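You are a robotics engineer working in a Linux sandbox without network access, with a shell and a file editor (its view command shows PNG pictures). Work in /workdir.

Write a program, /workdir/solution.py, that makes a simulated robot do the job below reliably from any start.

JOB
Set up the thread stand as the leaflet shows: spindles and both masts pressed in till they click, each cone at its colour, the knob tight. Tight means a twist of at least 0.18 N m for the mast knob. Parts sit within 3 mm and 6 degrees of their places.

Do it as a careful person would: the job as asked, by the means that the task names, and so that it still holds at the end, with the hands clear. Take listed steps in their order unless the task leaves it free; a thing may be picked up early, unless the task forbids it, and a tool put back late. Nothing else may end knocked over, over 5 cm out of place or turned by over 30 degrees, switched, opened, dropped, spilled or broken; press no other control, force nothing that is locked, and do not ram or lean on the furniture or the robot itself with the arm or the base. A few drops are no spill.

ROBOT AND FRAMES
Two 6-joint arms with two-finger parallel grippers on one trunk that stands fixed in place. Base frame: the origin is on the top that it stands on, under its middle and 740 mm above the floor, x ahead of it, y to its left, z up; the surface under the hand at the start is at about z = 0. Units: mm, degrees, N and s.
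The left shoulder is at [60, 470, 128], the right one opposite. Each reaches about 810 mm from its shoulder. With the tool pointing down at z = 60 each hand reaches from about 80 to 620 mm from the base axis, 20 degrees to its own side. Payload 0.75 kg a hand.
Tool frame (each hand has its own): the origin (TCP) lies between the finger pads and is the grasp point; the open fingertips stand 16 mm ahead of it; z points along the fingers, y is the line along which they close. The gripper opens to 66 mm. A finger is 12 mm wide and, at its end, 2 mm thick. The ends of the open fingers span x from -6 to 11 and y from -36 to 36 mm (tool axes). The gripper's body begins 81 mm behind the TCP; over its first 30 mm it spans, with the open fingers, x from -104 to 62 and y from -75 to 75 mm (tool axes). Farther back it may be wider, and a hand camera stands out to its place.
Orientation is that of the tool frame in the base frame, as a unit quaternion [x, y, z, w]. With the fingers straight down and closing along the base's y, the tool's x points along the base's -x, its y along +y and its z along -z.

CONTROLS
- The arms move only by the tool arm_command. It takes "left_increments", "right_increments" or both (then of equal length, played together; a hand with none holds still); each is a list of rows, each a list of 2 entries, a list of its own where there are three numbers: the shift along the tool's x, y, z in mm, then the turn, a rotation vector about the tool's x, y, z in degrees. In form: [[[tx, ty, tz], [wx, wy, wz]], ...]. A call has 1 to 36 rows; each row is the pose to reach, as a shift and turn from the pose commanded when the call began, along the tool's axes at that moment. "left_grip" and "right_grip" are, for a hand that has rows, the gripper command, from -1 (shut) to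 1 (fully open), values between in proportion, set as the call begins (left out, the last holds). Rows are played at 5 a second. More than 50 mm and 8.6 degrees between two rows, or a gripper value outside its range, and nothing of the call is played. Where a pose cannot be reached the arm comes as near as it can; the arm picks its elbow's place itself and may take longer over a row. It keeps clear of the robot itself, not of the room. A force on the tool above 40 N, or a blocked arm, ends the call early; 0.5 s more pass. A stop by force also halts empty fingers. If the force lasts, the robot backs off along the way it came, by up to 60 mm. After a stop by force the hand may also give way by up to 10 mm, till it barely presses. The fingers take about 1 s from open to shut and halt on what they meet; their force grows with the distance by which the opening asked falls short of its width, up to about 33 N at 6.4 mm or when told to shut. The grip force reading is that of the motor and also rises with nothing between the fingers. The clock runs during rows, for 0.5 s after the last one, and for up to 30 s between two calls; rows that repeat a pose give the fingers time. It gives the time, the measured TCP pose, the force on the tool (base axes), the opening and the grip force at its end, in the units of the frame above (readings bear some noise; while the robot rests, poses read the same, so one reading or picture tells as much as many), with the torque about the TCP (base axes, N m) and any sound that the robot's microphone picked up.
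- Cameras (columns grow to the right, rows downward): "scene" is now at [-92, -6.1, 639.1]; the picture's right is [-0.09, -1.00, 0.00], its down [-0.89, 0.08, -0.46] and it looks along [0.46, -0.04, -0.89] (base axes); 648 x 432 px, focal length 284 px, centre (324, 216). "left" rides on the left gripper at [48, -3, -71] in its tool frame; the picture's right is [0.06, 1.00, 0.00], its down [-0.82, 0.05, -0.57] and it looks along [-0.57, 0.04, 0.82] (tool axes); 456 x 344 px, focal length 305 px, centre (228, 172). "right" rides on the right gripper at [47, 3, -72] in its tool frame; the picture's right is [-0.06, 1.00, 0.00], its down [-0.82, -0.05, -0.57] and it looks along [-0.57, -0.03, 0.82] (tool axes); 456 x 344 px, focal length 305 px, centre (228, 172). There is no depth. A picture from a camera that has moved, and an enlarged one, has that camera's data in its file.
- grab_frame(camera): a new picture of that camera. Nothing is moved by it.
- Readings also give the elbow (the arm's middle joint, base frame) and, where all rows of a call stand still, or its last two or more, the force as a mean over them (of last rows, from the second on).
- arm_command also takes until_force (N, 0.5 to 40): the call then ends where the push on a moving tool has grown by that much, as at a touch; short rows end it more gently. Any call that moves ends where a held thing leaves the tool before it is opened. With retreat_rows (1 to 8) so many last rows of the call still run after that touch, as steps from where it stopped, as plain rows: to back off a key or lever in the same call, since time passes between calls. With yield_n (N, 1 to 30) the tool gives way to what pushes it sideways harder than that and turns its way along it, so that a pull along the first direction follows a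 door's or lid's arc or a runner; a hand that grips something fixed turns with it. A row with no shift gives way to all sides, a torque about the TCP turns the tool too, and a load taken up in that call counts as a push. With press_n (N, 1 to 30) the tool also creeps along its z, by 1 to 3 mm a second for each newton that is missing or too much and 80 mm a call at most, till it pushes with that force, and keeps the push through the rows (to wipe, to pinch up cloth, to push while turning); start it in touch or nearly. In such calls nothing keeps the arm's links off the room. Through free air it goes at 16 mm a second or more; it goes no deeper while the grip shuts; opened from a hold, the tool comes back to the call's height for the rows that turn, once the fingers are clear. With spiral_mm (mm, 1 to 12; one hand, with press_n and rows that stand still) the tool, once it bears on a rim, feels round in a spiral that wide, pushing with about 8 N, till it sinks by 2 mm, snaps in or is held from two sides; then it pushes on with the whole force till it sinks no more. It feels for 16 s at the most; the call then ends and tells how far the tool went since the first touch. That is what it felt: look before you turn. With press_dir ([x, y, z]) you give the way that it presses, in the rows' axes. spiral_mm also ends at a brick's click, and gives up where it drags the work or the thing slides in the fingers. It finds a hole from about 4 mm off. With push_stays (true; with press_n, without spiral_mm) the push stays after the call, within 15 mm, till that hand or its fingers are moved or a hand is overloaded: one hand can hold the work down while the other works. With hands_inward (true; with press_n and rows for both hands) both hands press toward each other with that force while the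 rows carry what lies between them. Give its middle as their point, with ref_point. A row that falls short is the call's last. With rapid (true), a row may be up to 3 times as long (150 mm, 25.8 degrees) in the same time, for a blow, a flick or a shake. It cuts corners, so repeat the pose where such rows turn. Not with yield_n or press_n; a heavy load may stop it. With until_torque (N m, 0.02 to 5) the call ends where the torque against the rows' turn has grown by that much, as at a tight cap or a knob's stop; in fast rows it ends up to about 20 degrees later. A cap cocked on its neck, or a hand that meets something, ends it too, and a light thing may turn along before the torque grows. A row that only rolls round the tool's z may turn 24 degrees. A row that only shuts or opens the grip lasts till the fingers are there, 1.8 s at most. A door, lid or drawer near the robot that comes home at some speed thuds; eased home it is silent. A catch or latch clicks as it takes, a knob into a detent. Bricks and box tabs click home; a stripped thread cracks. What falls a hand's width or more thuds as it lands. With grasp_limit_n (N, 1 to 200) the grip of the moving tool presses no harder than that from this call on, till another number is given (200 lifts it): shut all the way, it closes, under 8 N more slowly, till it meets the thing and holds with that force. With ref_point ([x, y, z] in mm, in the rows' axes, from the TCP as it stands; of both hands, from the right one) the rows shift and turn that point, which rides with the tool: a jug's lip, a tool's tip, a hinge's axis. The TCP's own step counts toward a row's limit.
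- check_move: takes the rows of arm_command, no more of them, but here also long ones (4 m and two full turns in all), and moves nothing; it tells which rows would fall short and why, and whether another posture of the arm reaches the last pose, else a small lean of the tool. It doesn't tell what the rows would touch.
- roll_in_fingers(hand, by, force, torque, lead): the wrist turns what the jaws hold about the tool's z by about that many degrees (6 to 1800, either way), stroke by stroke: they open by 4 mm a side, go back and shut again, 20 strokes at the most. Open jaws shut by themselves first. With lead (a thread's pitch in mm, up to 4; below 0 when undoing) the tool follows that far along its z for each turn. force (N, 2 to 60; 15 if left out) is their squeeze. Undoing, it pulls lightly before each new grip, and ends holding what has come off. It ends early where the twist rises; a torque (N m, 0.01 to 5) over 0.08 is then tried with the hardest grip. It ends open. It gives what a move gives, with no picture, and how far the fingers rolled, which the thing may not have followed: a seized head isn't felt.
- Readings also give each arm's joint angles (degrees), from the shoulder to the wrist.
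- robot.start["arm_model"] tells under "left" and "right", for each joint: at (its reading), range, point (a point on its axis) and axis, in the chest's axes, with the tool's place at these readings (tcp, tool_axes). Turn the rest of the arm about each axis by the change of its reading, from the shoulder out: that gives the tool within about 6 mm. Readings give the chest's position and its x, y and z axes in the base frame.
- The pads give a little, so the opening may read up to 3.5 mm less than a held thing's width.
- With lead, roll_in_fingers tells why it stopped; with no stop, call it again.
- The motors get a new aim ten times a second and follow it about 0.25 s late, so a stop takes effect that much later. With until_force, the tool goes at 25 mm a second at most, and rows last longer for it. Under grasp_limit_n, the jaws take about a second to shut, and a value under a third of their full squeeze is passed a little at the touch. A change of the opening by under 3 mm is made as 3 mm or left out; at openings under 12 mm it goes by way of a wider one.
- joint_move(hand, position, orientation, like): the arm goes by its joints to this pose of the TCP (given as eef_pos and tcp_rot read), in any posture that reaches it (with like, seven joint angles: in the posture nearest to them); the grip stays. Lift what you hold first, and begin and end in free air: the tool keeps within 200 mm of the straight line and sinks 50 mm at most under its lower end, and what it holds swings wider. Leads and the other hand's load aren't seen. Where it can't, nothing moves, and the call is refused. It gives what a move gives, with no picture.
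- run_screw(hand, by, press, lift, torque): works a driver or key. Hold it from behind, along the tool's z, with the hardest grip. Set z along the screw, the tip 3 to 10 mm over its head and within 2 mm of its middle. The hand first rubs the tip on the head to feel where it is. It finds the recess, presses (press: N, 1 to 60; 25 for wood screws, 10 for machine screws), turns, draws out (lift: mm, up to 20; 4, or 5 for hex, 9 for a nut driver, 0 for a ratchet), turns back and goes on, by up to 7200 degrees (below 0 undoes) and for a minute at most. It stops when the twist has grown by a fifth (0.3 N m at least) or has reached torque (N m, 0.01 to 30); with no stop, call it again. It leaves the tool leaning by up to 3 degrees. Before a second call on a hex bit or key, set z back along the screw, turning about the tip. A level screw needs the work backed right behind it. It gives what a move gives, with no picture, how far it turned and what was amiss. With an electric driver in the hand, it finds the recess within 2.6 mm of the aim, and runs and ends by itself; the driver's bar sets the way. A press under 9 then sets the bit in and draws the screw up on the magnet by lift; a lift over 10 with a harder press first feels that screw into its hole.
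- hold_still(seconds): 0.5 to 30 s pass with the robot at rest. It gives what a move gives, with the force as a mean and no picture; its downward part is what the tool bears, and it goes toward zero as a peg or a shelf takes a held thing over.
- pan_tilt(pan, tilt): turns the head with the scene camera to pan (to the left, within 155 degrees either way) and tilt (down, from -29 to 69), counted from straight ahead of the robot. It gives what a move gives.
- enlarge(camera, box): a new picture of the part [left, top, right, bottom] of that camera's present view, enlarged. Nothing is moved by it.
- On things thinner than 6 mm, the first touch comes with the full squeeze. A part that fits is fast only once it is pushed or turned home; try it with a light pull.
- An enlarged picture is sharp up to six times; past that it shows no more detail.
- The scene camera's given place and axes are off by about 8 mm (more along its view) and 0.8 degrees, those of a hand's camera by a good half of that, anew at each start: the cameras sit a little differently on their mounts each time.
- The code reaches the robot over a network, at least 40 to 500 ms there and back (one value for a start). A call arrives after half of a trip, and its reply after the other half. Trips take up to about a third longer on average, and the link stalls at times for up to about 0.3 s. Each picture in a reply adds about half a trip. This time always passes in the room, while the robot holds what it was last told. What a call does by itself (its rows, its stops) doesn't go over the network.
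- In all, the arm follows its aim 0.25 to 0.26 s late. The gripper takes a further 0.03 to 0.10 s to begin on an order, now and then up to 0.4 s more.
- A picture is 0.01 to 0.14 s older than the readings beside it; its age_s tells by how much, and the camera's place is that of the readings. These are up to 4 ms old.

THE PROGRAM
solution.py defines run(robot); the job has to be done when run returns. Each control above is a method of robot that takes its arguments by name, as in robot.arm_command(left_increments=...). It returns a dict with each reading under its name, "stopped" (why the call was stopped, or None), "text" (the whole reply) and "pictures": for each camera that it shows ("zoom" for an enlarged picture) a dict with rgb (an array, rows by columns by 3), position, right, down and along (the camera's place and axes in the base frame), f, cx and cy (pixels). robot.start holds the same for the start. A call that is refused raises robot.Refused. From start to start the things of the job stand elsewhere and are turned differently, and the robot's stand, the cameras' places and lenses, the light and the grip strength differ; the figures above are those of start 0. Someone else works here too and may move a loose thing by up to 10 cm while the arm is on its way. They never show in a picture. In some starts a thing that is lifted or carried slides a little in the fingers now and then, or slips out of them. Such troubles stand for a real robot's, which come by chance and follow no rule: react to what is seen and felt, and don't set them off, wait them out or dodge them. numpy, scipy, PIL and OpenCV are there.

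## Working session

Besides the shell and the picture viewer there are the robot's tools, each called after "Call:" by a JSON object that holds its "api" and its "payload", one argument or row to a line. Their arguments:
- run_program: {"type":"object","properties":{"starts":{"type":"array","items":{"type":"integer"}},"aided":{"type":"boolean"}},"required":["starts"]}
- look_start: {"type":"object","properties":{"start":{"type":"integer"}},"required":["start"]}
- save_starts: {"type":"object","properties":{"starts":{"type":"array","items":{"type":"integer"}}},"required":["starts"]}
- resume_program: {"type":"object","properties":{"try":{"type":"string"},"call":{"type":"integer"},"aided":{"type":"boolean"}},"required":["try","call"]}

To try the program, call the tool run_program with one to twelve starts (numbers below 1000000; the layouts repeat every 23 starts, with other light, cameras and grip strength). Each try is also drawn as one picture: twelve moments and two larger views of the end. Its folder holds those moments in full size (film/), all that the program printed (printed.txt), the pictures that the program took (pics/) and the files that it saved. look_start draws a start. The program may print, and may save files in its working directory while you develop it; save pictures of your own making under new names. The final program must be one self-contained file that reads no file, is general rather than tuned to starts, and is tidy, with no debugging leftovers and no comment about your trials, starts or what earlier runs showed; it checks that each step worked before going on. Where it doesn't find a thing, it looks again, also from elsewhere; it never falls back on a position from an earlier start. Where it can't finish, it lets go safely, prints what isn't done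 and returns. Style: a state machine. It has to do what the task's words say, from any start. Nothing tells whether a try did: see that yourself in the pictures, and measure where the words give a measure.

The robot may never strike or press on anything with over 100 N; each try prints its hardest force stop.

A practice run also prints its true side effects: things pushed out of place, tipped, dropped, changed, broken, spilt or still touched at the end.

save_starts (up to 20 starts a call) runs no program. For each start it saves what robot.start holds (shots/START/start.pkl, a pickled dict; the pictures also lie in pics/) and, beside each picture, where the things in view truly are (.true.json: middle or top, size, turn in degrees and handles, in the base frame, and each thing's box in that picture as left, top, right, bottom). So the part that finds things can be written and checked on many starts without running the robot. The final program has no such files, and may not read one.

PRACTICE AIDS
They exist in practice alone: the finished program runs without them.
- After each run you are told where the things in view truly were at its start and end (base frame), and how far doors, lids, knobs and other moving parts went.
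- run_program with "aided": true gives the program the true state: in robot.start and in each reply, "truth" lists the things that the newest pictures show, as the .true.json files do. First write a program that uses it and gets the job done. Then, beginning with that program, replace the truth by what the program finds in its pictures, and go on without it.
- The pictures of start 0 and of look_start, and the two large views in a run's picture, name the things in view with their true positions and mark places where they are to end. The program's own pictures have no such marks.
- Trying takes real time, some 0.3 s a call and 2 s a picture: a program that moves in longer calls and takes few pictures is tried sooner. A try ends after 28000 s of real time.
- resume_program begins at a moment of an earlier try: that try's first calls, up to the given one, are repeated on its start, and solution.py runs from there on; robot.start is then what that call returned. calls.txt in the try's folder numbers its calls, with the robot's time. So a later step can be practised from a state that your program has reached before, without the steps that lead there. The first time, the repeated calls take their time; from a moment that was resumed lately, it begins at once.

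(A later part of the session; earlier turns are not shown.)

```bash
cd /workdir; awk '/^pick lower mast/{p=1} p' runs/056_start165/log.txt | cut -c1-200 | head -150
```

```text
pick lower mast [ 390.82 -311.11    4.  ] lean 0 to 0.0 [207.54 -55.73  12.  ] lean 0 right tilt 0 0 cost 0.0
   #498 mast q=0.88 n=71 d [-2.3  6.   0.6  0.2  0.1  0.3] at [ 385.7 -307.1    4.6]
      glide [ 1.36 -0.07  0.92] [-0.1 -0.2  0.1] z 147.6 [0.7, 0.2, 1.7]
   #500 mast q=0.92 n=65 d [-0.6  0.4 -0.1  0.3  0.1 -0.2] at [ 385.4 -307.3    4.6]
      glide [ 0.16 -0.85 -1.96] [-0.1 -0.2  0.1] z 142.5 [1.2, -0.1, 1.6]
      glide [0.11 0.41 0.71] [ 0.2 -0.1 -0.1] z 138.5 [1.0, 0.6, 1.9]
      opening 0 15.2 33.0
      held [-0.14 -0.34  0.58 -0.06 -0.05  0.04]
      glide [-0.43 -0.01 -1.51] [ 0.1  0.4 -0.3] z 173.0 [0.4, -0.6, -3.2]
== #504 place t=1028
   #506 held_mast q=0.89 n=67 d [ 0.7 -0.1 -0.1  0.2 -0.3  0. ] at [207.9 -57.2  62.1]
   #506 base q=0.99 n=38 d [ 0.3  0.3  0.   0.   0.  -0.1] at [207.6 -55.3   0. ]
      glide [-0.5  -1.51 -0.06] [-0.1 -0.3  0.3] z 181.6 [0.0, 0.9, 0.9]
      glide [0.28 0.81 0.47] [-0.  -0.3  0.1] z 175.6 [-0.4, 1.7, 0.5]
      glide [ 0.18  0.2  -0.42] [-0.1  0.3 -0.2] z 169.0 [0.6, 0.1, 1.0]
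      glide [0.02 0.31 0.71] [ 0.   0.1 -0.1] z 150.6 [-0.5, -0.2, 1.5]
      glide [0.13 0.35 2.24] [ 0.2 -0.  -0. ] z 145.1 [0.9, 1.2, 13.0]
      opening 35.5 35.2 0.1
      glide [-0.04 -0.91  0.7 ] [ 0.1 -0.  -0. ] z 200.7 [-0.2, -0.4, -2.9]
   #515 placed_mast q=0.66 n=48 d [-0.9  0.3  0.3  0.3  0.2  0. ] at [206.8 -55.8  12.3]
== #515 choose t=1048
== #515 press t=1048
press lower mast right
      glide [0.61 0.63 0.1 ] [ 0.2 -0.2  0. ] z 195.0 [2.7, 5.0, 1.5]
      glide [-0.03  0.61  0.88] [ 0.1 -0.2 -0.1] z 190.0 [2.5, 4.3, 1.1]
      press 12 [-0.39 -0.71 -2.14] F [0.6, 2.6, 0.9]
      press 18 [-0.55 -1.88 -4.76] F [0.1, 0.7, 11.6]
      press 23 [-0.53 -2.31 -4.95] F [-0.5, 2.2, 20.4]
      #522 arm_command ['heard: snap']
      press 27 [-1.11 -2.21 -5.8 ] F [-0.1, 0.6, 20.0]
      glide [-0.81 -1.   -1.09] [ 0.1 -0.1 -0. ] z 203.0 [-1.5, -5.2, -2.4]
== #524 choose t=1065
== #524 pick t=1065
pick mast extension [ 246.02 -240.      0.  ] lean 0 to 0.0 [207.57 -55.32 151.5 ] lean 0 right tilt 10 10 cost 0.1
   #526 extension q=0.89 n=67 d [-1.3  0.1  0.8  0.   0.1  0.3] at [ 244.9 -240.7    0.8]
      glide [-0.1   0.54  0.55] [ 0.1  0.2 -0. ] z 87.0 [-1.0, 1.6, 1.7]
   #528 extension q=0.89 n=62 d [ 0.1  0.2 -0.4 -0.  -0.3  1.1] at [ 245.  -240.4    0.4]
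      glide [ 0.52  0.37 -0.69] [ 0.1 -0.3 -0.2] z 81.6 [0.5, 1.3, 2.7]
      glide [-0.72 -0.17  0.18] [-0.1  0.3  0.3] z 77.7 [-0.2, 0.1, 1.0]
      opening 0 15.2 32.9
      held [ 1.31 -0.41  0.34 -0.1  -0.37 -0.  ]
      glide [ 0.45 -0.48 -0.76] [-0.1 -0.2 -0.2] z 97.4 [0.3, 0.7, -2.4]
== #532 place t=1078
   #534 held_extension q=0.70 n=40 d [ 0.7  0.   0.1  0.2 -0.8  0. ] at [207.5 -52.8 184.1]
   #534 base q=1.00 n=44 d [-0.4 -0.3  0.   0.   0.   0.2] at [207.5 -55.8   0. ]
      glide [-1.95  0.1  -0.11] [ 0.1 -0.  -0.1] z 255.9 [0.1, 0.7, 1.4]
      glide [ 0.69 -0.    0.02] [-0.   0.   0.4] z 249.9 [0.1, 1.3, 2.4]
      glide [-0.15  0.05 -0.62] [-0.   0.3 -0.4] z 242.9 [1.8, 5.0, 0.9]
      glide [-0.49  0.35  0.63] [ 0.1 -0.2  0.4] z 233.4 [1.7, 4.1, 0.7]
      glide [-0.2  -0.18  3.56] [ 0.1 -0.1 -0.2] z 227.9 [1.1, 5.3, 1.2]
      glide [-0.01 -0.35  3.49] [ 0.2  0.1 -0.2] z 227.9 [1.5, 2.9, 1.0]
      glide [0.19 0.09 2.47] [0.3 0.1 0.2] z 227.9 [-0.3, -0.4, 13.0]
      opening 35.3 35.2 0.1
      glide [ 1.54  0.38 -2.38] [-0.4 -0.1 -0.2] z 296.5 [-1.7, -4.2, -3.7]
   #545 placed_extension q=0.80 n=60 d [-0.   0.4  1.2  0.3  0.3 -0.1] at [207.3 -55.6 152.7]
== #545 choose t=1100
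== #545 press t=1100
press mast extension right
      glide [-0.41 -0.37  1.18] [-0.1  0.1  0.2] z 291.8 [1.6, 5.4, 3.2]
      glide [-0.75  0.25  1.12] [ 0.1 -0.1  0.3] z 286.8 [2.3, 6.0, 2.8]
      press 12 [-0.46 -1.23 -1.84] F [0.4, -1.0, -1.7]
      press 18 [ 0.71 -2.62 -4.43] F [0.8, 0.8, 13.1]
      press 23 [-0.73 -2.55 -4.77] F [-1.1, 0.3, 18.7]
      #552 arm_command ['heard: snap']
      press 27 [-0.51 -2.06 -5.72] F [0.1, 0.0, 26.0]
      glide [ 0.5   0.01 -0.91] [-0.4 -0.1  0.1] z 299.8 [-1.3, -4.7, -3.6]
== #554 choose t=1116
== #554 pick t=1116
pick guide bar [ 317.44 -362.18    0.  ] lean 0 to 0.0 [207.54 -55.81 241.5 ] lean 0 right tilt 0 0 cost 1.5
   #556 bar q=0.88 n=115 d [-2.2 -0.3 -1.1  0.   0.2  0. ] at [ 315.2 -361.9   -1.1]
      glide [ 0.87  0.08 -0.02] [-0.1 -0.2 -0. ] z 26.4 [0.5, 0.0, 2.3]
   #558 bar q=0.78 n=76 d [-2.1  0.4  2.   0.   0.  -0.1] at [ 313.4 -361.     0.9]
      glide [-0.39  1.14  0.08] [-0.  -0.2  0.2] z 23.4 [0.4, -0.1, 1.9]
      glide [-0.17 -0.09 -0.24] [-0.  -0.1 -0.2] z 19.4 [0.1, 0.9, 1.6]
      opening 0 23.2 33.4
      held [-0.15  0.82  0.84 -0.24  0.03  0.07]
      glide [-0.39 -0.78 -0.26] [-0.1  0.5 -0. ] z 38.5 [0.2, -0.2, -4.5]
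== #562 place t=1132
   #564 held_bar q=0.87 n=74 d [ 0.1 -0.2 -0.1  0.   0.5  0.1] at [207.1 -56.8 280.5]
      glide [-0.26 -0.28 -0.2 ] [-0. -0.  0.] z 293.3 [1.4, 6.3, 1.7]
      glide [-0.19 -0.52 -0.54] [ 0.  -0.1  0. ] z 287.3 [1.8, 6.1, 2.8]
      glide [-0.62 -1.53 -0.79] [ 0. -0.  0.] z 279.8 [1.1, 5.4, 1.9]
      glide [-0.5  -1.31 -0.14] [ 0.1 -0.1  0.1] z 264.3 [1.4, 5.2, 1.4]
      glide [-0.53 -0.9   2.24] [ 0.3 -0.2  0.1] z 258.8 [0.6, 1.2, 14.6]
      opening 43.2 43.2 0.1
      glide [-0.61 -2.25  0.58] [ 0.3 -0.1 -0.1] z 286.3 [-1.9, -4.5, -4.4]
   #573 placed_bar q=0.98 n=118 d [-0.8 -0.   1.6  0.3  0.4  0. ] at [207.  -56.4 243.1]
== #573 choose t=1151
== #573 pick t=1151
pick knob [ 346.14 -451.94    0.  ] lean 0 to 0.0 [207.54 -55.81 261.  ] lean 0 right tilt 10 10 cost 0.5
   #575 knob q=0.83 n=53 d [-2.9  0.8 -1.3  0.   0.  -0. ] at [ 343.5 -450.4   -1.3]
      glide [ 0.03  0.63 -0.36] [-0.1 -0.1  0.1] z 28.8 [0.7, 0.6, 2.2]
   #577 knob q=0.88 n=57 d [ 0.3  0.  -0.4  0.   0.1 -0. ] at [ 343.8 -450.4   -1.8]
      glide [ 0.13 -0.02 -0.74] [-0.   0.  -0.1] z 23.5 [0.4, 1.2, 2.8]
      glide [-0.3   0.01 -0.1 ] [-0.   0.  -0.1] z 19.5 [0.4, 0.3, 2.4]
      opening 0 28.8 32.9
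      held [ 0.38  0.82  0.69  0.14 -0.12 -0.3 ]
      glide [-0.4  -0.2   0.81] [-0.4  0.2 -0. ] z 38.8 [0.6, -1.2, -3.4]
== #581 place t=1167
   #583 held_knob q=0.97 n=52 d [ 0.5 -0.   0.4  0.1  0.5 -0. ] at [206.3 -56.2 281.2]
   #583 base q=1.00 n=33 d [ 0.  -0.2  0.   0.   0.   0.1] at [207.7 -55.9   0. ]
      glide [-1.21 -0.19  0.62] [ 0.  -0.2  0.3] z 295.7 [1.8, 4.4, 3.6]
      glide [-1.49 -0.1   0.68] [ 0.3 -0.1  0.3] z 289.7 [1.0, 5.5, 2.3]
      glide [-0.59 -0.17 -1.07] [0.2 0.1 0.1] z 286.2 [-0.2, 0.6, 4.1]
      glide [-0.31 -0.22  2.95] [0.1 0.1 0.1] z 280.7 [1.0, 1.7, 2.6]
      glide [0.43 0.92 0.74] [ 0.2 -0.   0.1] z 280.7 [0.7, 1.7, 14.1]
      opening 49 48.8 0.1
      glide [-0.22  0.55 -1.79] [-0.3  0.1  0. ] z 307.1 [-0.6, -4.1, -3.8]
   #592 placed_knob q=0.90 n=59 d [0.6 0.5 0.2 0.1 0.5 0. ] at [207.8 -55.1 261.2]
== #592 choose t=1187
== #592 tighten t=1187
   #594 knob q=0.78 n=52 d [ 0.8  0.2  1.4 -0.1  0.   0. ] at [208.1 -55.2 262.4]
      roll -149.3 lag -0.7 [207.34 -55.42 296.86] F [-2.1, -5.5, -3.7] M [0.07, -0.03, 0.0] 45.6
      glide [-0.06 -0.03 -0.56] [-0.  -0.2  0.4] z 287.5 [2.7, 4.6, 3.3]
      glide [ 0.01 -0.42 -0.63] [ 0.2 -0.1  0.2] z 282.5 [1.3, 4.5, 2.1]
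      glide [-0.08 -0.53  2.34] [ 0.2 -0.  -0.1] z 279.5 [1.3, 3.5, 1.6]
      opening 0 28.4 33.4
      bear [208.01 -55.86 281.65] [1.1, 2.9, 18.1]
      roll 149.6 lag 0.4 [207.59 -55.62 280.67] F [0.3, 2.1, 12.1] M [0.13, 0.05, 0.04] 28.0
      opening 44 44.0 0.0
      roll -149.3 lag -0.7 [207.41 -55.99 281.8 ] F [0.2, 0.2, 0.8] M [-0.1, 0.08, 0.01] 44.0
      glide [-0.62 -0.24 -2.12] [-0.3 -0.1  0.3] z 279.5 [-0.3, 1.3, 2.1]
      opening 0 28.0 33.0
      roll 149.6 lag 0.4 [207.54 -54.7  275.94] F [-0.9, -1.4, 1.7] M [0.05, 0.1, 0.04] 28.0
      opening 44 44.0 0.0
      roll -149.0 lag -1.0 [208.56 -54.63 272.74] F [-1.9, -3.8, -3.0] M [0.07, 0.01, 0.0] 44.0
      glide [0.76 0.21 0.33] [ 0.2 -0.1 -0.2] z 279.5 [0.6, 1.1, -1.6]
      opening 0 28.0 33.1
      #612 arm_command ['heard: pop']
      roll 149.7 lag 0.3 [208.37 -54.76 284.35] F [0.3, 1.1, -2.7] M [-0.22, 0.11, 0.09] 28.0
      opening 44 44.0 0.1
      roll -149.1 lag -0.9 [208.6  -54.42 286.17] F [-0.3, 0.3, -1.0] M [-0.02, -0.01, 0.01] 44.0
      glide [0.75 0.76 0.02] [-0.1 -0.  -0.2] z 279.5 [-0.4, 2.1, 0.8]
      opening 0 28.0 32.4
      roll 149.4 lag 0.6 [207.49 -53.32 276.23] F [0.7, 1.5, 4.7] M [-0.05, -0.06, 0.05] 28.0
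      opening 44 44.0 0.0
      roll -149.3 lag -0.7 [207.99 -54.09 274.94] F [-0.9, -1.6, -0.7] M [0.05, 0.01, 0.0] 44.0
      glide [-0.06 -0.36 -0.44] [-0.  -0.1  0.3] z 279.5 [1.0, 4.8, 1.5]
      opening 0 28.0 32.4
      roll 149.8 lag 0.2 [206.69 -56.23 280.79] F [1.8, 6.1, 3.5] M [-0.1, 0.18, 0.03] 28.0
      opening 44 44.0 0.0
      roll -149.0 lag -1.0 [207.92 -56.91 281.36] F [1.8, 2.7, 0.9] M [0.0, 0.04, -0.01] 44.0
      glide [ 0.18 -0.75  0.3 ] [-0.1 -0.  -0.1] z 279.5 [-0.8, -4.1, -3.0]
      opening 0 28.8 32.9
      roll 149.5 lag 0.5 [208.17 -54.01 278.55] F [0.1, 0.4, 0.5] M [0.01, -0.11, 0.02] 28.8
      opening 44 43.6 0.0
      roll -149.0 lag -1.0 [208.45 -53.5  278.77] F [1.6, 1.5, 3.1] M [-0.08, 0.01, -0.03] 43.6
      glide [-0.19  0.45  0.58] [ 0.1 -0.1  0.4] z 279.5 [1.8, 6.2, 2.5]
      opening 0 28.8 32.6
      roll 149.8 lag 0.2 [207.28 -55.4  280.15] F [0.0, 2.6, 0.1] M [0.02, 0.16, 0.02] 28.8
```

```bash
cd /workdir; awk '/^pick mast extension/{p=1} p' runs/056_start173/log.txt | cut -c1-190 | grep -v "   seen" | head -190
```

```text
pick mast extension [ 270.95 -314.34    0.  ] lean 0 to 0.0 [249.33 -88.6  151.5 ] lean 0 right tilt 10 10 cost 0.2
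   #460 extension q=0.88 n=47 d [-1.  -0.3 -0.1  0.  -0.1 -0.3] at [ 271.2 -315.4   -0.1]
      glide [ 0.49 -0.67  0.48] [-0.2  0.   0. ] z 86.0 [0.0, 1.0, 1.5]
   #462 extension q=0.71 n=50 d [ 1.   0.5 -0.7  0.1 -0.2 -0.9] at [ 270.8 -314.5   -0.8]
      glide [-0.25  0.8   0.78] [0.1 0.  0. ] z 80.4 [0.4, -0.5, 1.8]
      glide [-0.64 -0.48  0.15] [ 0.   0.  -0.2] z 76.5 [-0.1, -1.1, 2.0]
      opening 0 15.0 33.1
      held [ 0.36 -1.15  0.64 -0.15 -0.05  0.15]
      glide [-0.1  -0.47  0.05] [-0.2 -0.2 -0.3] z 95.8 [0.9, 0.1, -2.5]
== #466 place t=917
   #468 held_extension q=0.72 n=41 d [ 1.   0.5  0.2  0.4 -0.7 -0. ] at [248.9 -87.9 184.8]
      glide [-0.53 -0.06 -2.19] [-0.2  0.   0. ] z 255.5 [0.4, -1.3, 0.1]
      glide [ 0.1  -0.63  0.98] [-0.3 -0.  -0.3] z 249.5 [2.2, 3.4, 1.8]
      glide [ 0.13 -0.51  1.93] [ 0.5 -0.3  0.1] z 243.4 [3.1, 4.0, 2.6]
      glide [ 0.05  0.2  11.91] [ 2.  -0.9 -0. ] z 233.0 [0.7, -0.9, 18.8]
      glide [ 0.73 -0.36  3.65] [ 1.  -0.5 -0. ] z 240.9 [-0.4, -2.6, 0.8]
      glide [ 1.24  0.33 -2.95] [-0.6  0.1 -0. ] z 233.0 [2.3, -0.5, 2.3]
      glide [ 0.86 -1.13  2.35] [ 0.2 -0.1 -0.1] z 227.5 [4.0, 4.4, 4.4]
      glide [ 0.69 -1.09  2.21] [ 0.2 -0.2 -0.1] z 227.5 [0.3, -1.3, 3.7]
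      glide [ 0.7  -0.97  2.17] [ 0.2 -0.2 -0.1] z 227.5 [1.9, -1.7, 7.7]
      opening 35.3 35.0 0.0
      glide [-2.15  0.27 -1.78] [-0.2  0.4  0.1] z 297.4 [-1.5, -3.2, -2.8]
   #481 placed_extension q=0.63 n=52 d [-0.2 -2.2 -0.2  0.1 -0.2 -0. ] at [251.4 -89.5 151.3]
== #481 choose t=942
== #481 press t=942
press mast extension right
      glide [ 1.08 -0.04  0.03] [-0.1  0.3  0.1] z 291.5 [2.4, 5.6, 3.6]
      glide [1.32 0.42 1.09] [-0.   0.3  0.1] z 286.5 [2.4, 5.9, 2.0]
      press 12 [-0.23  0.7  -4.27] F [1.0, 2.6, 0.9]
      press 18 [-0.5   0.15 -6.65] F [-0.4, 0.1, -0.8]
      press 23 [ -1.02   2.17 -21.5 ] F [-1.2, 1.3, 5.5]
      glide [1.82 0.52 0.56] [-0.1  0.2 -0.2] z 299.5 [-0.1, 0.4, -1.9]
SETBACK press the mast extension did not click
== #489 recover t=956
      opening 30 30.0 0.1
== #491 survey t=960
== #498 choose t=964
== #498 inspect t=964
   #500 placed_extension q=0.72 n=62 d [-0.1  2.1  0.2 -0.4  0.1  0. ] at [251.4 -89.1 151.7]
== #500 choose t=972
== #500 press t=972
press mast extension right
      glide [ 0.52 -0.93 -0.09] [0.2 0.2 0. ] z 291.5 [2.4, 5.8, 3.7]
      glide [ 0.58 -0.76  0.64] [-0.   0.2  0.1] z 286.5 [2.3, 4.1, 4.0]
      press 12 [ 0.06 -0.   -3.41] F [2.1, 3.9, 3.6]
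      press 18 [-0.22 -0.57 -4.02] F [1.1, 2.1, 10.3]
      press 23 [-0.27 -1.26 -4.04] F [0.6, 2.9, 17.9]
      press 27 [-0.91 -1.09 -4.59] F [1.1, 2.6, 26.6]
      press 31 [-1.08 -0.8  -4.62] F [0.2, 1.7, 27.3]
      #509 arm_command ['heard: snap']
      press 34 [-0.39 -0.57 -5.36] F [-2.1, -0.4, 22.1]
      glide [ 0.57 -1.28 -0.81] [-0.1  0.  -0.2] z 299.5 [-1.7, -4.7, -3.5]
== #511 choose t=994
== #511 pick t=994
pick guide bar [158.67 -39.26   0.  ] lean 0 to 0.0 [249.33 -88.6  241.5 ] lean 0 right tilt 0 0 cost 3.2
   #513 bar q=0.82 n=104 d [ 1.1  0.3  2.1 -0.  -0.1  0. ] at [158.6 -38.1   2.1]
      glide [-0.72 -1.11  0.32] [-0.3  0.2  0.1] z 29.6 [0.6, 1.0, 1.7]
   #515 bar q=0.82 n=75 d [-2.9  0.3  2.2  0.   0.   0.1] at [157.7 -40.9   4.4]
      glide [-0.11 -1.17  0.55] [ 0.3 -0.1 -0.3] z 26.9 [1.6, 5.4, -0.4]
      glide [0.65 0.41 0.12] [ 0.2 -0.2 -0. ] z 22.9 [-0.6, -3.4, 0.1]
      opening 0 23.2 32.7
      held [-2.11  0.45  0.15  0.    0.36  0.02]
      glide [ 0.45  0.42 -1.4 ] [ 0.1  0.1 -0.1] z 42.8 [0.4, 0.0, -3.0]
== #519 place t=1011
   #521 held_bar q=0.83 n=68 d [ 0.4  0.7  0.3 -0.   1.3  0.1] at [249.2 -87.7 280.4]
      glide [ 0.12  0.47 -0.28] [-0.3  0.2  0.1] z 293.6 [2.0, 5.4, 1.5]
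      glide [-0.01 -0.26 -0.05] [-0.3  0.2  0. ] z 287.6 [1.7, 5.0, 2.0]
      glide [ 0.74 -0.28 -0.11] [-0.3  0.2 -0.1] z 280.6 [3.6, 3.7, 2.6]
      glide [ 1.28 -3.47  8.99] [ 0.8 -0.5 -0.2] z 264.6 [4.3, 3.1, 9.3]
      glide [ 1.34 -2.54  0.28] [-0.3 -0.  -0.4] z 269.6 [0.0, -6.2, -4.0]
      glide [ 1.59 -2.49 -0.94] [-0.6  0.1 -0.4] z 264.6 [0.0, -3.3, 3.3]
      glide [ 1.61 -2.66  4.27] [ 0.1 -0.2 -0.4] z 259.1 [1.3, -4.6, 4.2]
      glide [ 1.46 -2.49  3.95] [ 0.1 -0.3 -0.3] z 259.1 [1.0, -8.4, 14.2]
      opening 43.2 43.2 0.0
      glide [0.44 1.68 0.28] [ 0.4 -0.1 -0.2] z 288.2 [-2.6, -5.2, -3.5]
   #533 placed_bar q=0.97 n=114 d [-1.6 -2.6  1.6  0.   0.2 -0.3] at [251.4 -90.9 243.1]
== #533 choose t=1033
== #533 pick t=1033
pick knob [ 340.9  -505.92    0.  ] lean 0 to 0.0 [249.33 -88.6  261.  ] lean 0 right tilt 10 10 cost 0.7
   #535 knob q=0.79 n=51 d [-1.6  2.2 -2.1 -0.   0.   0. ] at [ 338.8 -504.2   -2.1]
      glide [-2.66  2.37 -3.48] [0.2 0.5 0.3] z 28.0 [-0.6, 0.5, 2.3]
   #537 knob q=0.92 n=58 d [ 0.6  0.2 -1.2 -0.   0.1  0. ] at [ 339.4 -503.9   -3.3]
      glide [ 1.25 -0.56  0.88] [-0.  -0.4 -0.7] z 22.4 [-2.5, 0.9, 0.6]
      glide [ 0.11 -0.19 -1.12] [0.1 0.2 0.3] z 18.4 [-0.2, -0.3, 0.2]
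      opening 0 28.7 32.4
      held [ 0.09 -0.3   0.94 -0.08 -0.23 -0.37]
      glide [ 0.58 -0.97  1.39] [-0.2  0.1 -0.1] z 37.0 [-0.3, 0.4, -3.3]
== #541 place t=1050
   #543 held_knob q=0.88 n=45 d [ 0.2  0.5  0.3 -0.1  0.6  0. ] at [245.3 -87.9 281.9]
      glide [-3.11  0.04  0.89] [-0.2 -0.2  0.2] z 295.6 [2.5, 5.0, 2.5]
      glide [-2.83  0.56  1.79] [-0.2 -0.2  0.3] z 289.6 [1.7, 4.3, 2.3]
      glide [-0.65 -0.51 -0.13] [ 0.2 -0.2 -0. ] z 289.6 [2.4, 3.9, 2.8]
      glide [-0.72 -0.9   6.16] [ 1.1 -0.2 -0. ] z 280.6 [2.5, 4.4, 7.0]
      glide [-0.52 -0.35  3.97] [ 0.8 -0.1  0.1] z 282.7 [-2.2, -2.8, 2.0]
      glide [-0.15  0.48  5.79] [ 0.8 -0.3  0.1] z 280.6 [-1.2, -0.8, 18.8]
      glide [-0.06 -0.58  4.06] [ 0.4 -0.2  0.2] z 282.4 [-2.3, -4.1, 7.8]
      glide [-0.21  0.64  3.94] [ 1.  -0.2  0.1] z 282.4 [1.2, 6.9, 10.5]
      glide [ 0.91 -0.55  3.87] [ 1.  -0.5  0.1] z 282.4 [-0.5, -2.6, 8.2]
      glide [-1.13  0.25  3.85] [ 0.7 -0.3  0.2] z 282.2 [-3.4, -1.3, 10.2]
      glide [ 2.03 -0.21 -5.83] [-0.7  0.4  0. ] z 300.6 [-2.3, -4.8, -3.5]
   #555 held_knob q=0.87 n=41 d [-0.   0.1  0.4 -0.2  0.8  0. ] at [251.4 -88.6 275.1]
      glide [ 0.29 -0.02 -5.58] [-0.8  0.4 -0.1] z 295.1 [2.5, 4.5, 2.7]
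      glide [ 0.01 -0.02 -2.72] [-0.3  0.2 -0.2] z 289.1 [2.8, 4.3, 4.2]
      glide [-0.75 -1.35  6.09] [ 1.  -0.5 -0. ] z 280.1 [3.5, 4.7, 10.8]
      glide [-0.26 -0.32  4.02] [ 0.7 -0.3  0.4] z 282.2 [-2.8, -3.6, 8.3]
      glide [-0.12 -1.1   4.04] [ 0.5 -0.3  0.1] z 282.2 [-0.8, -1.5, 11.0]
      glide [-0.13  0.79  3.94] [ 0.7 -0.4  0. ] z 282.3 [1.3, 4.7, 19.2]
      glide [ 0.57 -0.38  3.96] [ 0.7 -0.6  0. ] z 282.2 [-0.4, -1.1, 14.2]
      glide [-1.43  0.26  4.04] [ 0.5 -0.3 -0.1] z 282.2 [-2.3, -3.4, 6.9]
      glide [ 0.69  0.52 -5.97] [-0.7  0.4  0. ] z 300.1 [-2.1, -4.0, -3.5]
   #565 held_knob q=0.89 n=45 d [-0.1 -0.3  0.2 -0.1  0.4  0. ] at [250.2 -88.1 274.7]
      glide [ 1.26  1.41 -5.56] [-0.7  0.2 -0.1] z 294.9 [2.0, 4.9, 3.0]
      glide [ 0.93  0.93 -2.55] [-0.3 -0.1 -0. ] z 288.9 [1.6, 4.4, 5.3]
      glide [0.36 0.13 6.43] [ 1.2 -0.8  0.4] z 279.9 [2.7, 7.1, 10.9]
      glide [0.54 0.09 3.87] [ 0.8 -0.4  0. ] z 282.4 [-1.4, -2.3, 8.3]
      glide [ 0.49 -0.16  4.23] [ 0.4 -0.5  0.1] z 282.2 [-2.2, -4.4, 7.2]
      glide [0.23 0.75 3.82] [ 0.9 -0.6 -0.1] z 282.5 [2.9, 6.1, 8.9]
      glide [ 1.15 -0.63  3.88] [ 0.8 -0.4 -0.2] z 282.3 [0.6, 0.0, 12.0]
      glide [-0.73  0.53  3.91] [ 0.5 -0.  -0.2] z 282.2 [-2.7, -4.1, 8.6]
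      glide [ 1.79  0.91 -5.8 ] [-0.8  0.3  0.2] z 299.9 [-2.4, -3.6, -3.6]
   #575 held_knob q=0.89 n=45 d [-0.2 -0.   0.1 -0.1 -0.   0. ] at [251.6 -87.5 274.8]
      glide [ 2.25  0.05 -5.55] [-0.8  0.4 -0.1] z 294.9 [2.6, 4.6, 1.9]
      glide [ 1.32 -0.15 -2.77] [-0.5  0.2 -0.1] z 288.9 [2.8, 4.0, 3.2]
      glide [ 0.83 -0.73  6.34] [ 0.8 -0.5 -0.2] z 279.9 [3.6, 4.5, 10.6]
      glide [ 0.41 -0.52  3.89] [ 0.8 -0.5  0.3] z 282.2 [-0.2, 1.1, 17.8]
      glide [ 0.82 -1.19  4.13] [ 0.4 -0.3 -0.2] z 282.1 [-1.9, -4.6, 7.3]
      glide [ 0.01 -1.07  4.11] [ 0.6 -0.6  0.2] z 282.3 [4.0, 6.4, 8.5]
      glide [ 1.22 -1.19  3.75] [ 0.5 -0.5  0.3] z 282.4 [-0.5, -4.1, 7.3]
      glide [-0.93 -1.02  3.94] [ 0.4 -0.2  0.1] z 282.1 [-2.7, -3.5, 6.6]
      glide [ 1.7   0.44 -6.76] [-0.7  0.3  0. ] z 299.9 [-2.3, -3.8, -3.2]
   #585 held_knob q=0.89 n=42 d [-0.   0.1  0.1 -0.1  0.2  0. ] at [251.2 -89.3 273.8]
      glide [ 0.48 -1.39 -0.24] [-0.  -0.  -0.3] z 294.8 [2.1, 2.9, 1.4]
      glide [-0.64  0.6   1.75] [ 0.1 -0.1  0.2] z 288.8 [1.9, 3.7, 2.5]
      glide [-0.73  0.07 -1.11] [-0.  -0.   0.2] z 288.8 [2.5, 4.1, 2.6]
      glide [-0.29 -0.47  6.38] [ 0.8 -0.4  0.2] z 279.8 [1.4, 3.1, 6.0]
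      glide [-0.64 -0.18  3.96] [ 0.6 -0.3 -0.1] z 282.2 [-1.7, -3.1, 2.3]
      glide [-0.37  0.39  6.36] [ 0.9 -0.4  0.2] z 279.8 [-1.1, -1.9, 15.7]
      glide [-0.32 -0.79  4.14] [ 0.5 -0.2  0.2] z 282.2 [-1.8, -3.6, 3.9]
      glide [-0.34  0.56  6.48] [ 0.9 -0.4 -0. ] z 279.8 [1.1, 2.2, 17.8]
      glide [-0.76  1.07  3.77] [ 0.7 -0.2 -0. ] z 282.3 [1.9, 1.6, 9.9]
      glide [ 0.22 -0.19  4.05] [ 0.5 -0.3  0.2] z 282.1 [0.5, -0.5, 10.5]
      glide [-1.7  -0.1   4.02] [ 0.5 -0.3  0.4] z 282.1 [-2.9, -2.1, 11.3]
      glide [ 2.55  0.33 -5.57] [-0.8  0.4  0. ] z 299.8 [-3.2, -3.5, -3.0]
SETBACK place the knob does not go into its place
== #597 recover t=1126
      glide [ 0.94  1.14 -3.63] [-0.7  0.4  0.1] z 299.8 [-1.5, -4.2, -3.5]
== #599 survey t=1129
== #606 choose t=1134
== #606 replan t=1134
== #606 place t=1134
   #608 held_knob q=0.89 n=42 d [-0.3  0.1 -0.1  0.1  0.3 -0. ] at [252.5 -88.3 279.4]
      glide [ 3.71  0.11 -0.61] [ 0.   0.2 -0.4] z 294.9 [1.7, 4.4, 1.8]
      glide [ 1.09  0.21 -0.71] [-0.   0.2 -0.2] z 288.9 [2.0, 4.4, 2.6]
      glide [-0.63  0.75 -0.35] [-0.  -0.1  0.1] z 288.9 [1.9, 3.9, 2.8]
      glide [-1.45 -0.87  6.59] [ 0.9 -0.5  0.2] z 279.9 [1.3, 5.9, 6.5]
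      glide [-1.03 -0.78  3.92] [ 0.7 -0.4 -0. ] z 282.5 [-1.9, -3.2, 1.5]
      glide [-0.89 -0.42  6.37] [ 0.8 -0.4  0. ] z 279.9 [-1.5, -0.1, 18.0]
      glide [-1.44 -0.9   3.82] [-0.1 -0.2  0.1] z 282.3 [-2.7, -3.3, 5.4]
      glide [-0.1  -0.97  6.29] [ 0.6 -0.4 -0.1] z 279.9 [1.4, 4.8, 7.5]
      glide [ 0.71 -0.33  3.95] [ 0.6 -0.5  0. ] z 282.2 [-0.2, -0.1, 9.4]
      glide [ 0.43 -1.09  4.1 ] [ 0.2 -0.2 -0.1] z 282.1 [-1.4, -3.5, 6.1]
      glide [-0.91 -0.66  4.19] [ 0.5 -0.2 -0. ] z 282.2 [1.4, 5.8, 7.5]
      glide [-0.35 -0.56 -3.16] [-0.7  0.4 -0.2] z 299.9 [-1.6, -3.4, -3.4]
   #621 held_knob q=0.91 n=42 d [-0.3  0.2  0.1  0.1  0.1 -0. ] at [248.3 -91.  277.4]
      glide [0.08 0.57 0.69] [-0.2  0.2 -0. ] z 294.8 [-2.1, -3.7, -3.1]
      glide [-0.61 -0.64  1.29] [0.3 0.1 0.2] z 288.8 [2.6, 3.6, 2.3]
      glide [ 0.17  1.29 -0.8 ] [ 0.1 -0.   0.1] z 288.8 [-2.1, -3.7, -2.9]
      glide [0.68 1.28 0.33] [-0.2 -0.4  0.1] z 288.8 [-0.7, 0.3, -1.1]
      glide [ 0.3   0.97 -0.08] [ 0.2  0.  -0.1] z 288.8 [2.1, 4.3, 2.1]
      glide [-0.7  -1.4   6.45] [ 1.2 -0.1  0. ] z 279.8 [1.3, 5.3, 7.5]
      glide [-0.21 -1.88  3.87] [ 0.7 -0.2 -0.1] z 282.3 [-1.3, -3.0, 3.3]
      glide [-0.22 -1.15  6.27] [ 0.7 -0.6  0.1] z 279.8 [-0.7, -1.3, 19.3]
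      glide [-1.16 -1.17  4.01] [ 0.4 -0.5  0. ] z 282.1 [-2.1, -4.7, 7.4]
      glide [ 1.08 -0.1   4.07] [ 0.3 -0.7  0.1] z 282.1 [0.6, 2.0, 18.5]
      glide [ 0.49 -1.69  3.92] [ 0.4 -0.7  0.1] z 282.2 [-0.3, -0.7, 15.2]
      glide [-0.49  0.39  3.98] [ 0.3 -0.6  0.1] z 282.1 [0.4, 2.6, 18.6]
      glide [ 0.11  0.35 -4.82] [-1.   0.5  0.1] z 299.8 [-2.0, -4.3, -3.3]
   #635 held_knob q=0.95 n=46 d [-0.  -0.4  0.4  0.1 -0.2  0. ] at [249.8 -89.6 276. ]
      glide [-0.46 -0.81 -4.89] [-0.7  0.2 -0.1] z 294.4 [2.2, 3.8, 2.1]
      glide [-0.54  0.89 -1.14] [-0.2  0.2  0.1] z 288.4 [1.7, 4.5, 2.8]
      glide [-0.69  0.35  6.88] [ 0.9 -0.3  0.3] z 279.4 [0.9, 6.1, 7.3]
      glide [-0.97 -0.24  3.94] [ 0.6 -0.2  0.1] z 282.3 [-0.5, 0.4, 6.3]
      glide [-1.59 -0.14  3.94] [ 0.3 -0.1  0.1] z 282.3 [-2.5, -4.6, 2.4]
      glide [-0.22  0.8   6.8 ] [ 0.6 -0.4  0.2] z 279.4 [-0.9, -0.3, 14.8]
      glide [0.85 1.34 4.01] [ 0.6 -0.4  0.2] z 282.2 [-1.0, -1.6, 8.1]
      glide [ 0.32 -0.74  4.  ] [ 0.5 -0.3  0.2] z 282.2 [-0.6, -1.2, 8.6]
      glide [-0.89  1.04  3.99] [ 0.5 -0.2  0.2] z 282.2 [0.2, 4.6, 15.5]
      glide [-0.37  0.03 -1.3 ] [-0.   0.2  0.2] z 299.4 [-2.5, -3.4, -3.5]
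   #646 held_knob q=0.93 n=43 d [-0.1  0.4 -0.4  0.  -0.  -0. ] at [248.4 -88.2 278.8]
      glide [ 0.36 -0.44 -0.51] [-0.2  0.1  0.1] z 294.8 [0.2, 0.0, 1.3]
```

```bash
cd /workdir; awk '/^pick lower mast/{p=1} p' runs/056_start165/log.txt | cut -c1-200 | tail -n +151; echo; grep -v "   seen" runs/056_start173/log.txt | grep -B32 -A6 "placed_knob" | cut -c1-170 | head -60; awk '/^pick lower mast/{p=1} p' runs/056_start173/log.txt | head -32 | cut -c1-150; grep " base q" runs/056_start173/log.txt | cut -c1-120
```

```text
      opening 44 43.6 0.0
      roll -149.0 lag -1.0 [208.01 -56.24 281.37] F [-0.2, -0.4, -1.2] M [0.07, -0.03, -0.02] 43.6
      opening 0 28.8 33.3
      #636 arm_command ['stopped in row 11 (right hand): the torque grew by the amount asked; the commanded pose is now the measured one']
      roll -53.2 lag 0.0 [207.61 -57.18 281.52] F [0.2, 1.0, -0.5] M [-0.07, 0.16, -0.34] 28.8
      roll -53.3 lag 1.1 [207.69 -57.12 281.52] F [0.9, 1.4, 3.3] M [-0.01, 0.1, -0.15] 28.8
      roll -52.9 lag 1.7 [207.64 -57.1  281.53] F [-0.3, -1.2, 0.4] M [0.06, -0.01, 0.01] 28.8
      roll -51.9 lag 1.7 [207.67 -57.33 281.72] F [-0.8, -2.5, -0.1] M [0.18, -0.15, -0.06] 28.8
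      roll -51.0 lag 1.8 [207.81 -57.26 281.69] F [0.7, 2.9, 0.2] M [-0.06, 0.07, 0.02] 28.8
      roll -49.9 lag 1.7 [207.64 -57.29 281.58] F [-0.6, -3.5, 0.0] M [0.13, 0.0, 0.04] 28.8
      roll -49.0 lag 1.8 [207.66 -57.25 281.76] F [-0.3, -4.6, -0.7] M [0.25, -0.17, 0.0] 28.8
      roll -48.0 lag 1.8 [207.84 -57.35 281.86] F [0.5, -0.3, 0.4] M [0.02, 0.0, 0.0] 28.8
      roll -47.2 lag 2.0 [207.77 -57.32 281.9 ] F [-0.6, -3.4, -1.0] M [0.07, 0.03, 0.02] 28.8
      roll -47.0 lag 2.8 [207.56 -57.18 281.93] F [0.8, 0.6, -0.6] M [-0.12, 0.2, 0.35] 28.8
      opening 44 44.0 0.0
      glide [ 0.11  1.82 -7.88] [-1.1  0.5  1.2] z 303.7 [-2.6, -6.2, -4.6]
== #648 choose t=1316
== #648 finish t=1316

      glide [-0.13  0.1  -2.73] [-0.5  0.1 -0.3] z 288.6 [-0.1, 0.8, 1.3]
      glide [0.66 1.01 0.28] [0.1 0.2 0.1] z 288.6 [0.0, 0.0, -1.4]
      glide [ 0.54 -0.17  0.38] [-0.  -0.3  0.1] z 288.6 [1.8, 5.1, 2.6]
      glide [-0.11 -0.82  6.17] [ 0.8 -0.5  0.3] z 279.6 [0.4, 6.6, 6.5]
      glide [-0.04 -0.74  3.83] [ 0.6 -0.4  0.1] z 281.8 [-3.4, -1.9, 0.5]
      glide [ 0.15 -0.66  6.03] [ 0.6 -0.5 -0. ] z 279.6 [-1.6, 1.6, 17.2]
      glide [ 0.86 -1.16  4.02] [ 0.4 -0.5  0.1] z 281.7 [0.3, 1.7, 9.5]
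      glide [-1.55 -1.03  3.92] [ 0.2 -0.4  0.3] z 281.7 [-1.7, 0.3, 10.2]
      glide [0.21 0.49 3.99] [ 0.4 -0.4  0.1] z 281.6 [-1.4, 2.0, 15.9]
      glide [0.81 0.96 4.05] [ 0.3 -0.2 -0.2] z 281.6 [-1.7, -4.0, 4.3]
      glide [0.02 0.04 6.15] [ 0.7 -0.6 -0.1] z 279.6 [1.3, 2.9, 3.9]
      glide [-0.05 -0.26  5.88] [ 0.8 -0.7  0.2] z 279.6 [-0.8, 3.7, 19.4]
      glide [-0.65 -0.31 -9.57] [-1.2  0.9 -0.1] z 299.6 [-1.7, -4.2, -3.3]
   #904 held_knob q=0.97 n=38 d [ 0.  -0.2  0.2  0.   0.  -0. ] at [248.3 -87.5 271.1]
   #904 base q=1.00 n=36 d [-0. -0.  0.  0.  0.  0.] at [249.  -86.9   0. ]
      glide [ 0.79  0.02 -9.92] [-1.6  0.9  0. ] z 299.4 [-1.5, -2.8, -2.2]
SETBACK place the knob does not go into its place
== #905 recover t=1552
      glide [0.21 0.1  0.83] [ 0.3 -0.1  0.1] z 299.5 [-1.6, -4.8, -3.8]
== #907 survey t=1554
== #915 choose t=1564
== #915 replan t=1564
== #915 place t=1564
   #917 held_knob q=0.66 n=32 d [ 0.3  0.1 -5.8  0.   0.1 -0. ] at [250.1 -87.5 273. ]
   #917 base q=1.00 n=44 d [3.4 0.9 0.  0.  0.  0.1] at [248.9 -90.4   0. ]
      glide [ 1.94  0.31 -0.66] [0.1 0.1 0.1] z 300.2 [3.2, 4.8, 1.7]
      glide [0.8  0.   0.65] [ 0.   0.1 -0. ] z 294.2 [3.7, 3.7, 2.1]
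      glide [ 0.6  -0.05  1.34] [0.1 0.  0. ] z 290.7 [2.8, 3.8, 2.7]
      glide [0.84 0.2  0.77] [ 0.2 -0.   0.1] z 285.2 [2.9, 3.2, 2.8]
      #923 arm_command ['heard: thud, thud']
      opening 49 48.5 0.1
      glide [-0.06 -1.76 -2.05] [-0.2  0.1  0. ] z 311.1 [-3.4, -3.6, -3.5]
   #925 placed_knob q=0.16 n=12 d [-3.8  2.3  0.  -0.  -0.1  0. ] at [248.1 -86.1 261. ]
== #925 choose t=1584
== #925 inspect t=1584
   #927 placed_knob q=0.24 n=18 d [-0.6 -3.2 -0.3  0.   0.  -0. ] at [246.  -88.9 260.7]
   #929 placed_knob q=0.13 n=10 d [-0.8 -0.  -0.1  0.   0.   0. ] at [249.1 -89.6 260.9]
SETBACK inspect the knob is not in its place
== #929 recover t=1594
      opening 66 65.5 0.1
== #931 survey t=1598
== #938 choose t=1603
== #938 hunt t=1603
pick lower mast [ 354.84 -429.63    4.  ] lean 0 to 0.0 [249.33 -88.6   12.  ] lean 0 right tilt 0 0 cost 0.0
   #431 mast q=0.55 n=42 d [ 0.3 -2.   0.1 -0.1  0.  -0.5] at [ 352.9 -430.2    4.1]
      glide [ 0.85 -1.37  0.85] [-0.3 -0.  -0.3] z 147.1 [0.9, 0.1, 1.1]
   #433 mast q=0.42 n=32 d [-0.5  1.4 -0.  -0.   0.   0.2] at [ 354.4 -429.6    4. ]
      glide [ 0.14  0.05 -0.26] [ 0.1 -0.2 -0.1] z 142.0 [-0.1, 0.0, 2.3]
      glide [-0.42  0.23  0.1 ] [0.1 0.  0.3] z 138.0 [0.3, -0.1, 1.8]
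      opening 0 15.2 33.2
      held [ 0.52  0.64  0.07  0.07 -0.1  -0.34]
      glide [ 0.38  0.62 -0.68] [ 0.2  0.1 -0. ] z 173.0 [1.1, 0.3, -4.2]
== #437 place t=861
   #439 held_mast q=0.93 n=71 d [  0.2  -1.  -17.2  -0.5  -0.1  -0. ] at [250.  -91.   45.2]
      glide [ 1.77 -0.64 -0.99] [-0.4  0.4 -0.1] z 199.1 [2.4, 4.7, 0.4]
      glide [-0.92  1.12  0.53] [0.  0.  0.1] z 193.1 [2.1, 4.5, 0.3]
      glide [-0.39  0.03 -0.01] [ 0.3 -0.2 -0.1] z 193.1 [2.5, 4.5, 0.1]
      glide [-0.14 -0.62 -0.5 ] [-0.   0.1 -0.2] z 186.1 [-0.9, 0.8, 0.6]
      glide [0.   0.73 0.61] [-0.   0.1  0. ] z 168.1 [0.3, 0.7, 0.6]
      glide [-0.13  1.46  1.98] [ 0.3 -0.1  0.1] z 162.6 [0.8, 3.5, 13.6]
      opening 35.5 35.2 0.1
      glide [ 0.97 -0.8   1.63] [ 0.2 -0.1 -0.1] z 217.9 [-0.8, 0.5, -2.4]
   #449 placed_mast q=0.84 n=60 d [ 0.7 -0.7  2.2 -0.2  0.6  0.1] at [249.8 -89.5  14.2]
== #449 choose t=884
== #449 press t=884
press lower mast right
      glide [-0.12 -0.08 -0.29] [ 0.1 -0.1  0.2] z 195.0 [2.0, 4.5, 1.1]
      glide [0.1  0.1  0.65] [-0.1 -0.1  0.2] z 190.0 [0.4, 0.7, 2.5]
      press 12 [ 0.73 -0.89 -4.4 ] F [0.3, 1.9, 12.2]
      press 18 [ 0.44 -0.47 -4.42] F [1.4, 3.7, 17.2]
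      press 23 [-0.87 -0.17 -4.65] F [-0.6, -0.3, 17.9]
      #456 arm_command ['heard: snap']
      press 27 [-0.5  -0.68 -5.51] F [0.6, 1.9, 24.3]
      glide [-0.88  0.37 -1.79] [ 0.1  0.2 -0. ] z 203.0 [-0.1, 0.2, -2.1]
== #458 choose t=903
   #42 base q=0.84 n=195 d [-0.3 -0.4  0.   0.   0.   0.3] at [322.6 -31.1   0. ]
   #53 base q=0.79 n=190 d [-11.   -0.6  -0.    0.   -0.   -2.2] at [270.5 -65.4   0. ]
   #55 base q=0.77 n=95 d [-0.1 -0.2  0.  -0.   0.   0. ] at [270.3 -65.3   0. ]
   #65 base q=0.78 n=104 d [-2.9 -1.3 -0.   0.   0.  -0.9] at [248.7 -87.7   0. ]
   #95 base q=0.89 n=32 d [-0.9  0.2  0.   0.   0.  -0. ] at [249.9 -87.9   0. ]
   #132 base q=0.80 n=76 d [ 1.2 -0.1  0.   0.   0.   0.4] at [249.5 -89.1   0. ]
   #164 base q=0.85 n=70 d [-0.3 -0.9  0.   0.   0.   0.1] at [248.7 -88.5   0. ]
   #195 base q=0.97 n=38 d [-0.5  0.5  0.   0.   0.  -0.4] at [249.3 -88.2   0. ]
   #255 base q=0.98 n=47 d [1.3 0.3 0.  0.  0.  0.2] at [249.2 -89.5   0. ]
   #280 base q=0.89 n=37 d [-0.3 -0.7  0.   0.   0.   0.1] at [248.6 -89.    0. ]
   #368 base q=0.95 n=71 d [-0.5  0.8  0.   0.   0.  -0.3] at [249.6 -88.8   0. ]
   #391 base q=0.82 n=36 d [-0.1 -0.3  0.   0.   0.   0. ] at [249.3 -88.6   0. ]
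   #850 base q=1.00 n=42 d [-1.2 -0.8  0.   0.   0.  -0.1] at [248.9 -87.2   0. ]
   #862 base q=1.00 n=39 d [-0.2  0.2  0.   0.   0.  -0. ] at [249.2 -87.    0. ]
   #874 base q=1.00 n=43 d [-0.1  0.1  0.   0.   0.   0.1] at [249.3 -86.9   0. ]
   #889 base q=1.00 n=41 d [ 0.1 -0.3  0.   0.   0.  -0. ] at [249. -87.   0.]
   #904 base q=1.00 n=36 d [-0. -0.  0.  0.  0.  0.] at [249.  -86.9   0. ]
   #917 base q=1.00 n=44 d [3.4 0.9 0.  0.  0.  0.1] at [248.9 -90.4   0. ]
```

```bash
cd /workdir; grep -l "heard: .*pop" runs/04[0-9]*/log.txt runs/05*/log.txt; awk '/^pick mast extension/{p=1} p' runs/056_start169/log.txt | cut -c1-190 | grep -v "   seen" | head -64
```

```text
runs/045_start134/log.txt
runs/056_start165/log.txt
pick mast extension [ 340.08 -350.82    0.  ] lean 0 to 0.0 [236.67 -67.47 151.5 ] lean 0 right tilt 10 10 cost 0.1
   #464 extension q=0.79 n=54 d [-1.9 -0.2 -0.4  0.1 -0.2  0.2] at [ 338.4 -351.7   -0.4]
      glide [ 0.33 -0.97 -1.  ] [-0.1  0.1 -0.3] z 85.7 [0.8, -0.7, 2.1]
   #466 extension q=0.76 n=52 d [ 0.  -0.1  0.5 -0.  -0.1  0.4] at [ 338.2 -351.9    0. ]
      glide [-0.45  0.77  0.22] [-0.2  0.3  0. ] z 81.3 [0.2, -0.2, 2.6]
      glide [0.75 0.59 0.51] [ 0.1 -0.1  0. ] z 77.3 [0.0, 0.4, 1.2]
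      opening 0 15.0 33.0
      held [-1.67 -0.62  0.75 -0.27  0.38 -0.07]
      glide [-0.62 -0.63 -0.47] [ 0.1 -0.1  0.1] z 96.6 [-0.9, -0.3, -2.5]
== #470 place t=901
   #472 held_extension q=0.80 n=47 d [-0.1 -0.1  0.3 -0.3  0.2 -0. ] at [237.8 -68.2 184. ]
      glide [-0.07  0.78  0.58] [-0.1  0.   0.4] z 255.3 [0.9, 4.8, 1.9]
      glide [-0.38 -0.4  -0.73] [ 0.1  0.  -0. ] z 249.3 [1.1, 5.6, 1.9]
      glide [-0.1   0.21  0.98] [ 0.6 -0.1 -0. ] z 241.6 [0.8, 4.7, 3.5]
      glide [-0.06  0.54 -0.52] [ 0.2  0.1 -0.4] z 232.8 [0.0, 0.5, 1.3]
      glide [0.07 1.17 1.13] [0.1 0.2 0.1] z 227.3 [0.8, 1.2, 10.0]
      opening 35.3 35.0 0.0
      glide [ 0.66 -0.69 -0.64] [-0.1 -0.1  0.1] z 294.6 [-1.1, -4.4, -2.7]
   #481 placed_extension q=0.83 n=57 d [ 0.8  1.2  0.5  0.1 -0.3  0.1] at [236.7 -66.  152. ]
== #481 choose t=920
== #481 press t=920
press mast extension right
      glide [-1.15 -0.16  1.66] [0.  0.1 0.5] z 291.8 [1.7, 4.2, 2.5]
      glide [ 0.79 -0.87  1.12] [ 0.1 -0.1 -0.3] z 286.8 [2.8, 4.8, 3.1]
      press 12 [ 0.53 -0.26 -3.35] F [-0.5, -0.6, 0.0]
      press 18 [-0.22 -1.45 -9.48] F [-0.2, 0.3, 1.9]
      press 23 [  1.44  -2.17 -21.84] F [2.6, -1.0, 8.4]
      glide [ 1.81 -0.33  1.07] [ 0.3 -0.2 -0.3] z 299.8 [0.1, -0.4, -2.7]
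SETBACK press the mast extension did not click
== #489 recover t=934
      opening 30 30.0 0.0
== #491 survey t=937
== #498 choose t=942
== #498 inspect t=942
   #500 placed_extension q=0.80 n=56 d [-0.7  0.8  1.  -0.2  0.1  0.1] at [237.  -66.5 152.5]
== #500 choose t=949
== #500 press t=949
press mast extension right
      glide [-0.04 -2.19  0.07] [-0.1  0.2 -0. ] z 291.8 [2.2, 4.6, 2.8]
      glide [ 0.44 -1.97  1.8 ] [-0.2 -0.  -0.1] z 286.8 [1.5, 4.1, 1.8]
      glide [-0.55 -0.08 -0.52] [-0.1 -0.1 -0.1] z 286.8 [1.0, 4.1, 2.8]
      press 12 [-0.31  0.52 -2.17] F [0.6, 3.0, 7.1]
      press 18 [-0.51  0.56 -2.3 ] F [0.6, 1.3, 12.0]
      press 23 [-1.5  -1.15 -2.62] F [1.2, 2.3, 19.7]
      #508 arm_command ['heard: snap']
      press 27 [-0.91 -1.19 -3.2 ] F [-0.5, 2.1, 19.2]
      glide [ 0.18 -0.39 -0.34] [ 0.3 -0.1  0.1] z 299.8 [-1.8, -4.1, -2.8]
== #510 choose t=967
== #510 pick t=967
pick guide bar [ 180.26 -193.8     0.  ] lean 0 to 0.0 [236.67 -67.47 241.5 ] lean 0 right tilt 0 0 cost 1.5
   #513 bar q=0.74 n=99 d [-0.2 -1.4  0.3 -0.  -0.  -0. ] at [ 179.  -194.4    0.3]
      glide [ 0.69 -0.24 -0.73] [-0.2  0.  -0.2] z 27.8 [0.2, 0.0, 2.5]
   #515 bar q=0.76 n=78 d [-0.2 -0.1  0.1 -0.  -0.  -0. ] at [ 178.8 -194.2    0.4]
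      glide [ 0.34 -0.75  0.19] [-0.3  0.1  0.2] z 22.9 [0.6, 0.6, 2.2]
      glide [-0.13  0.27  0.38] [ 0.3 -0.2  0.3] z 18.9 [0.9, 0.7, 1.1]
      opening 0 23.2 32.6
      held [ 0.09  0.16  0.75 -0.27 -0.06 -0.34]
      glide [-0.27 -0.91 -0.39] [-0.1 -0.1  0.1] z 38.2 [0.8, 0.5, -3.0]
== #519 place t=984
   #521 held_bar q=0.88 n=74 d [-0.1 -0.5  0.3  0.   0.1 -0.4] at [236.8 -67.5 280. ]
      glide [ 1.5   0.1  -1.11] [ 0.1  0.  -0.2] z 292.9 [3.1, 4.6, 1.7]
      glide [ 1.45 -0.04 -0.79] [ 0.1 -0.  -0.2] z 286.9 [2.2, 4.7, 1.8]
      glide [-0.8  -0.67  1.17] [-0.1  0.1  0.1] z 286.9 [-0.5, -0.8, -3.0]
      glide [-0.24  0.66 -2.1 ] [0.1 0.  0.1] z 286.9 [2.0, 5.1, 2.1]
```

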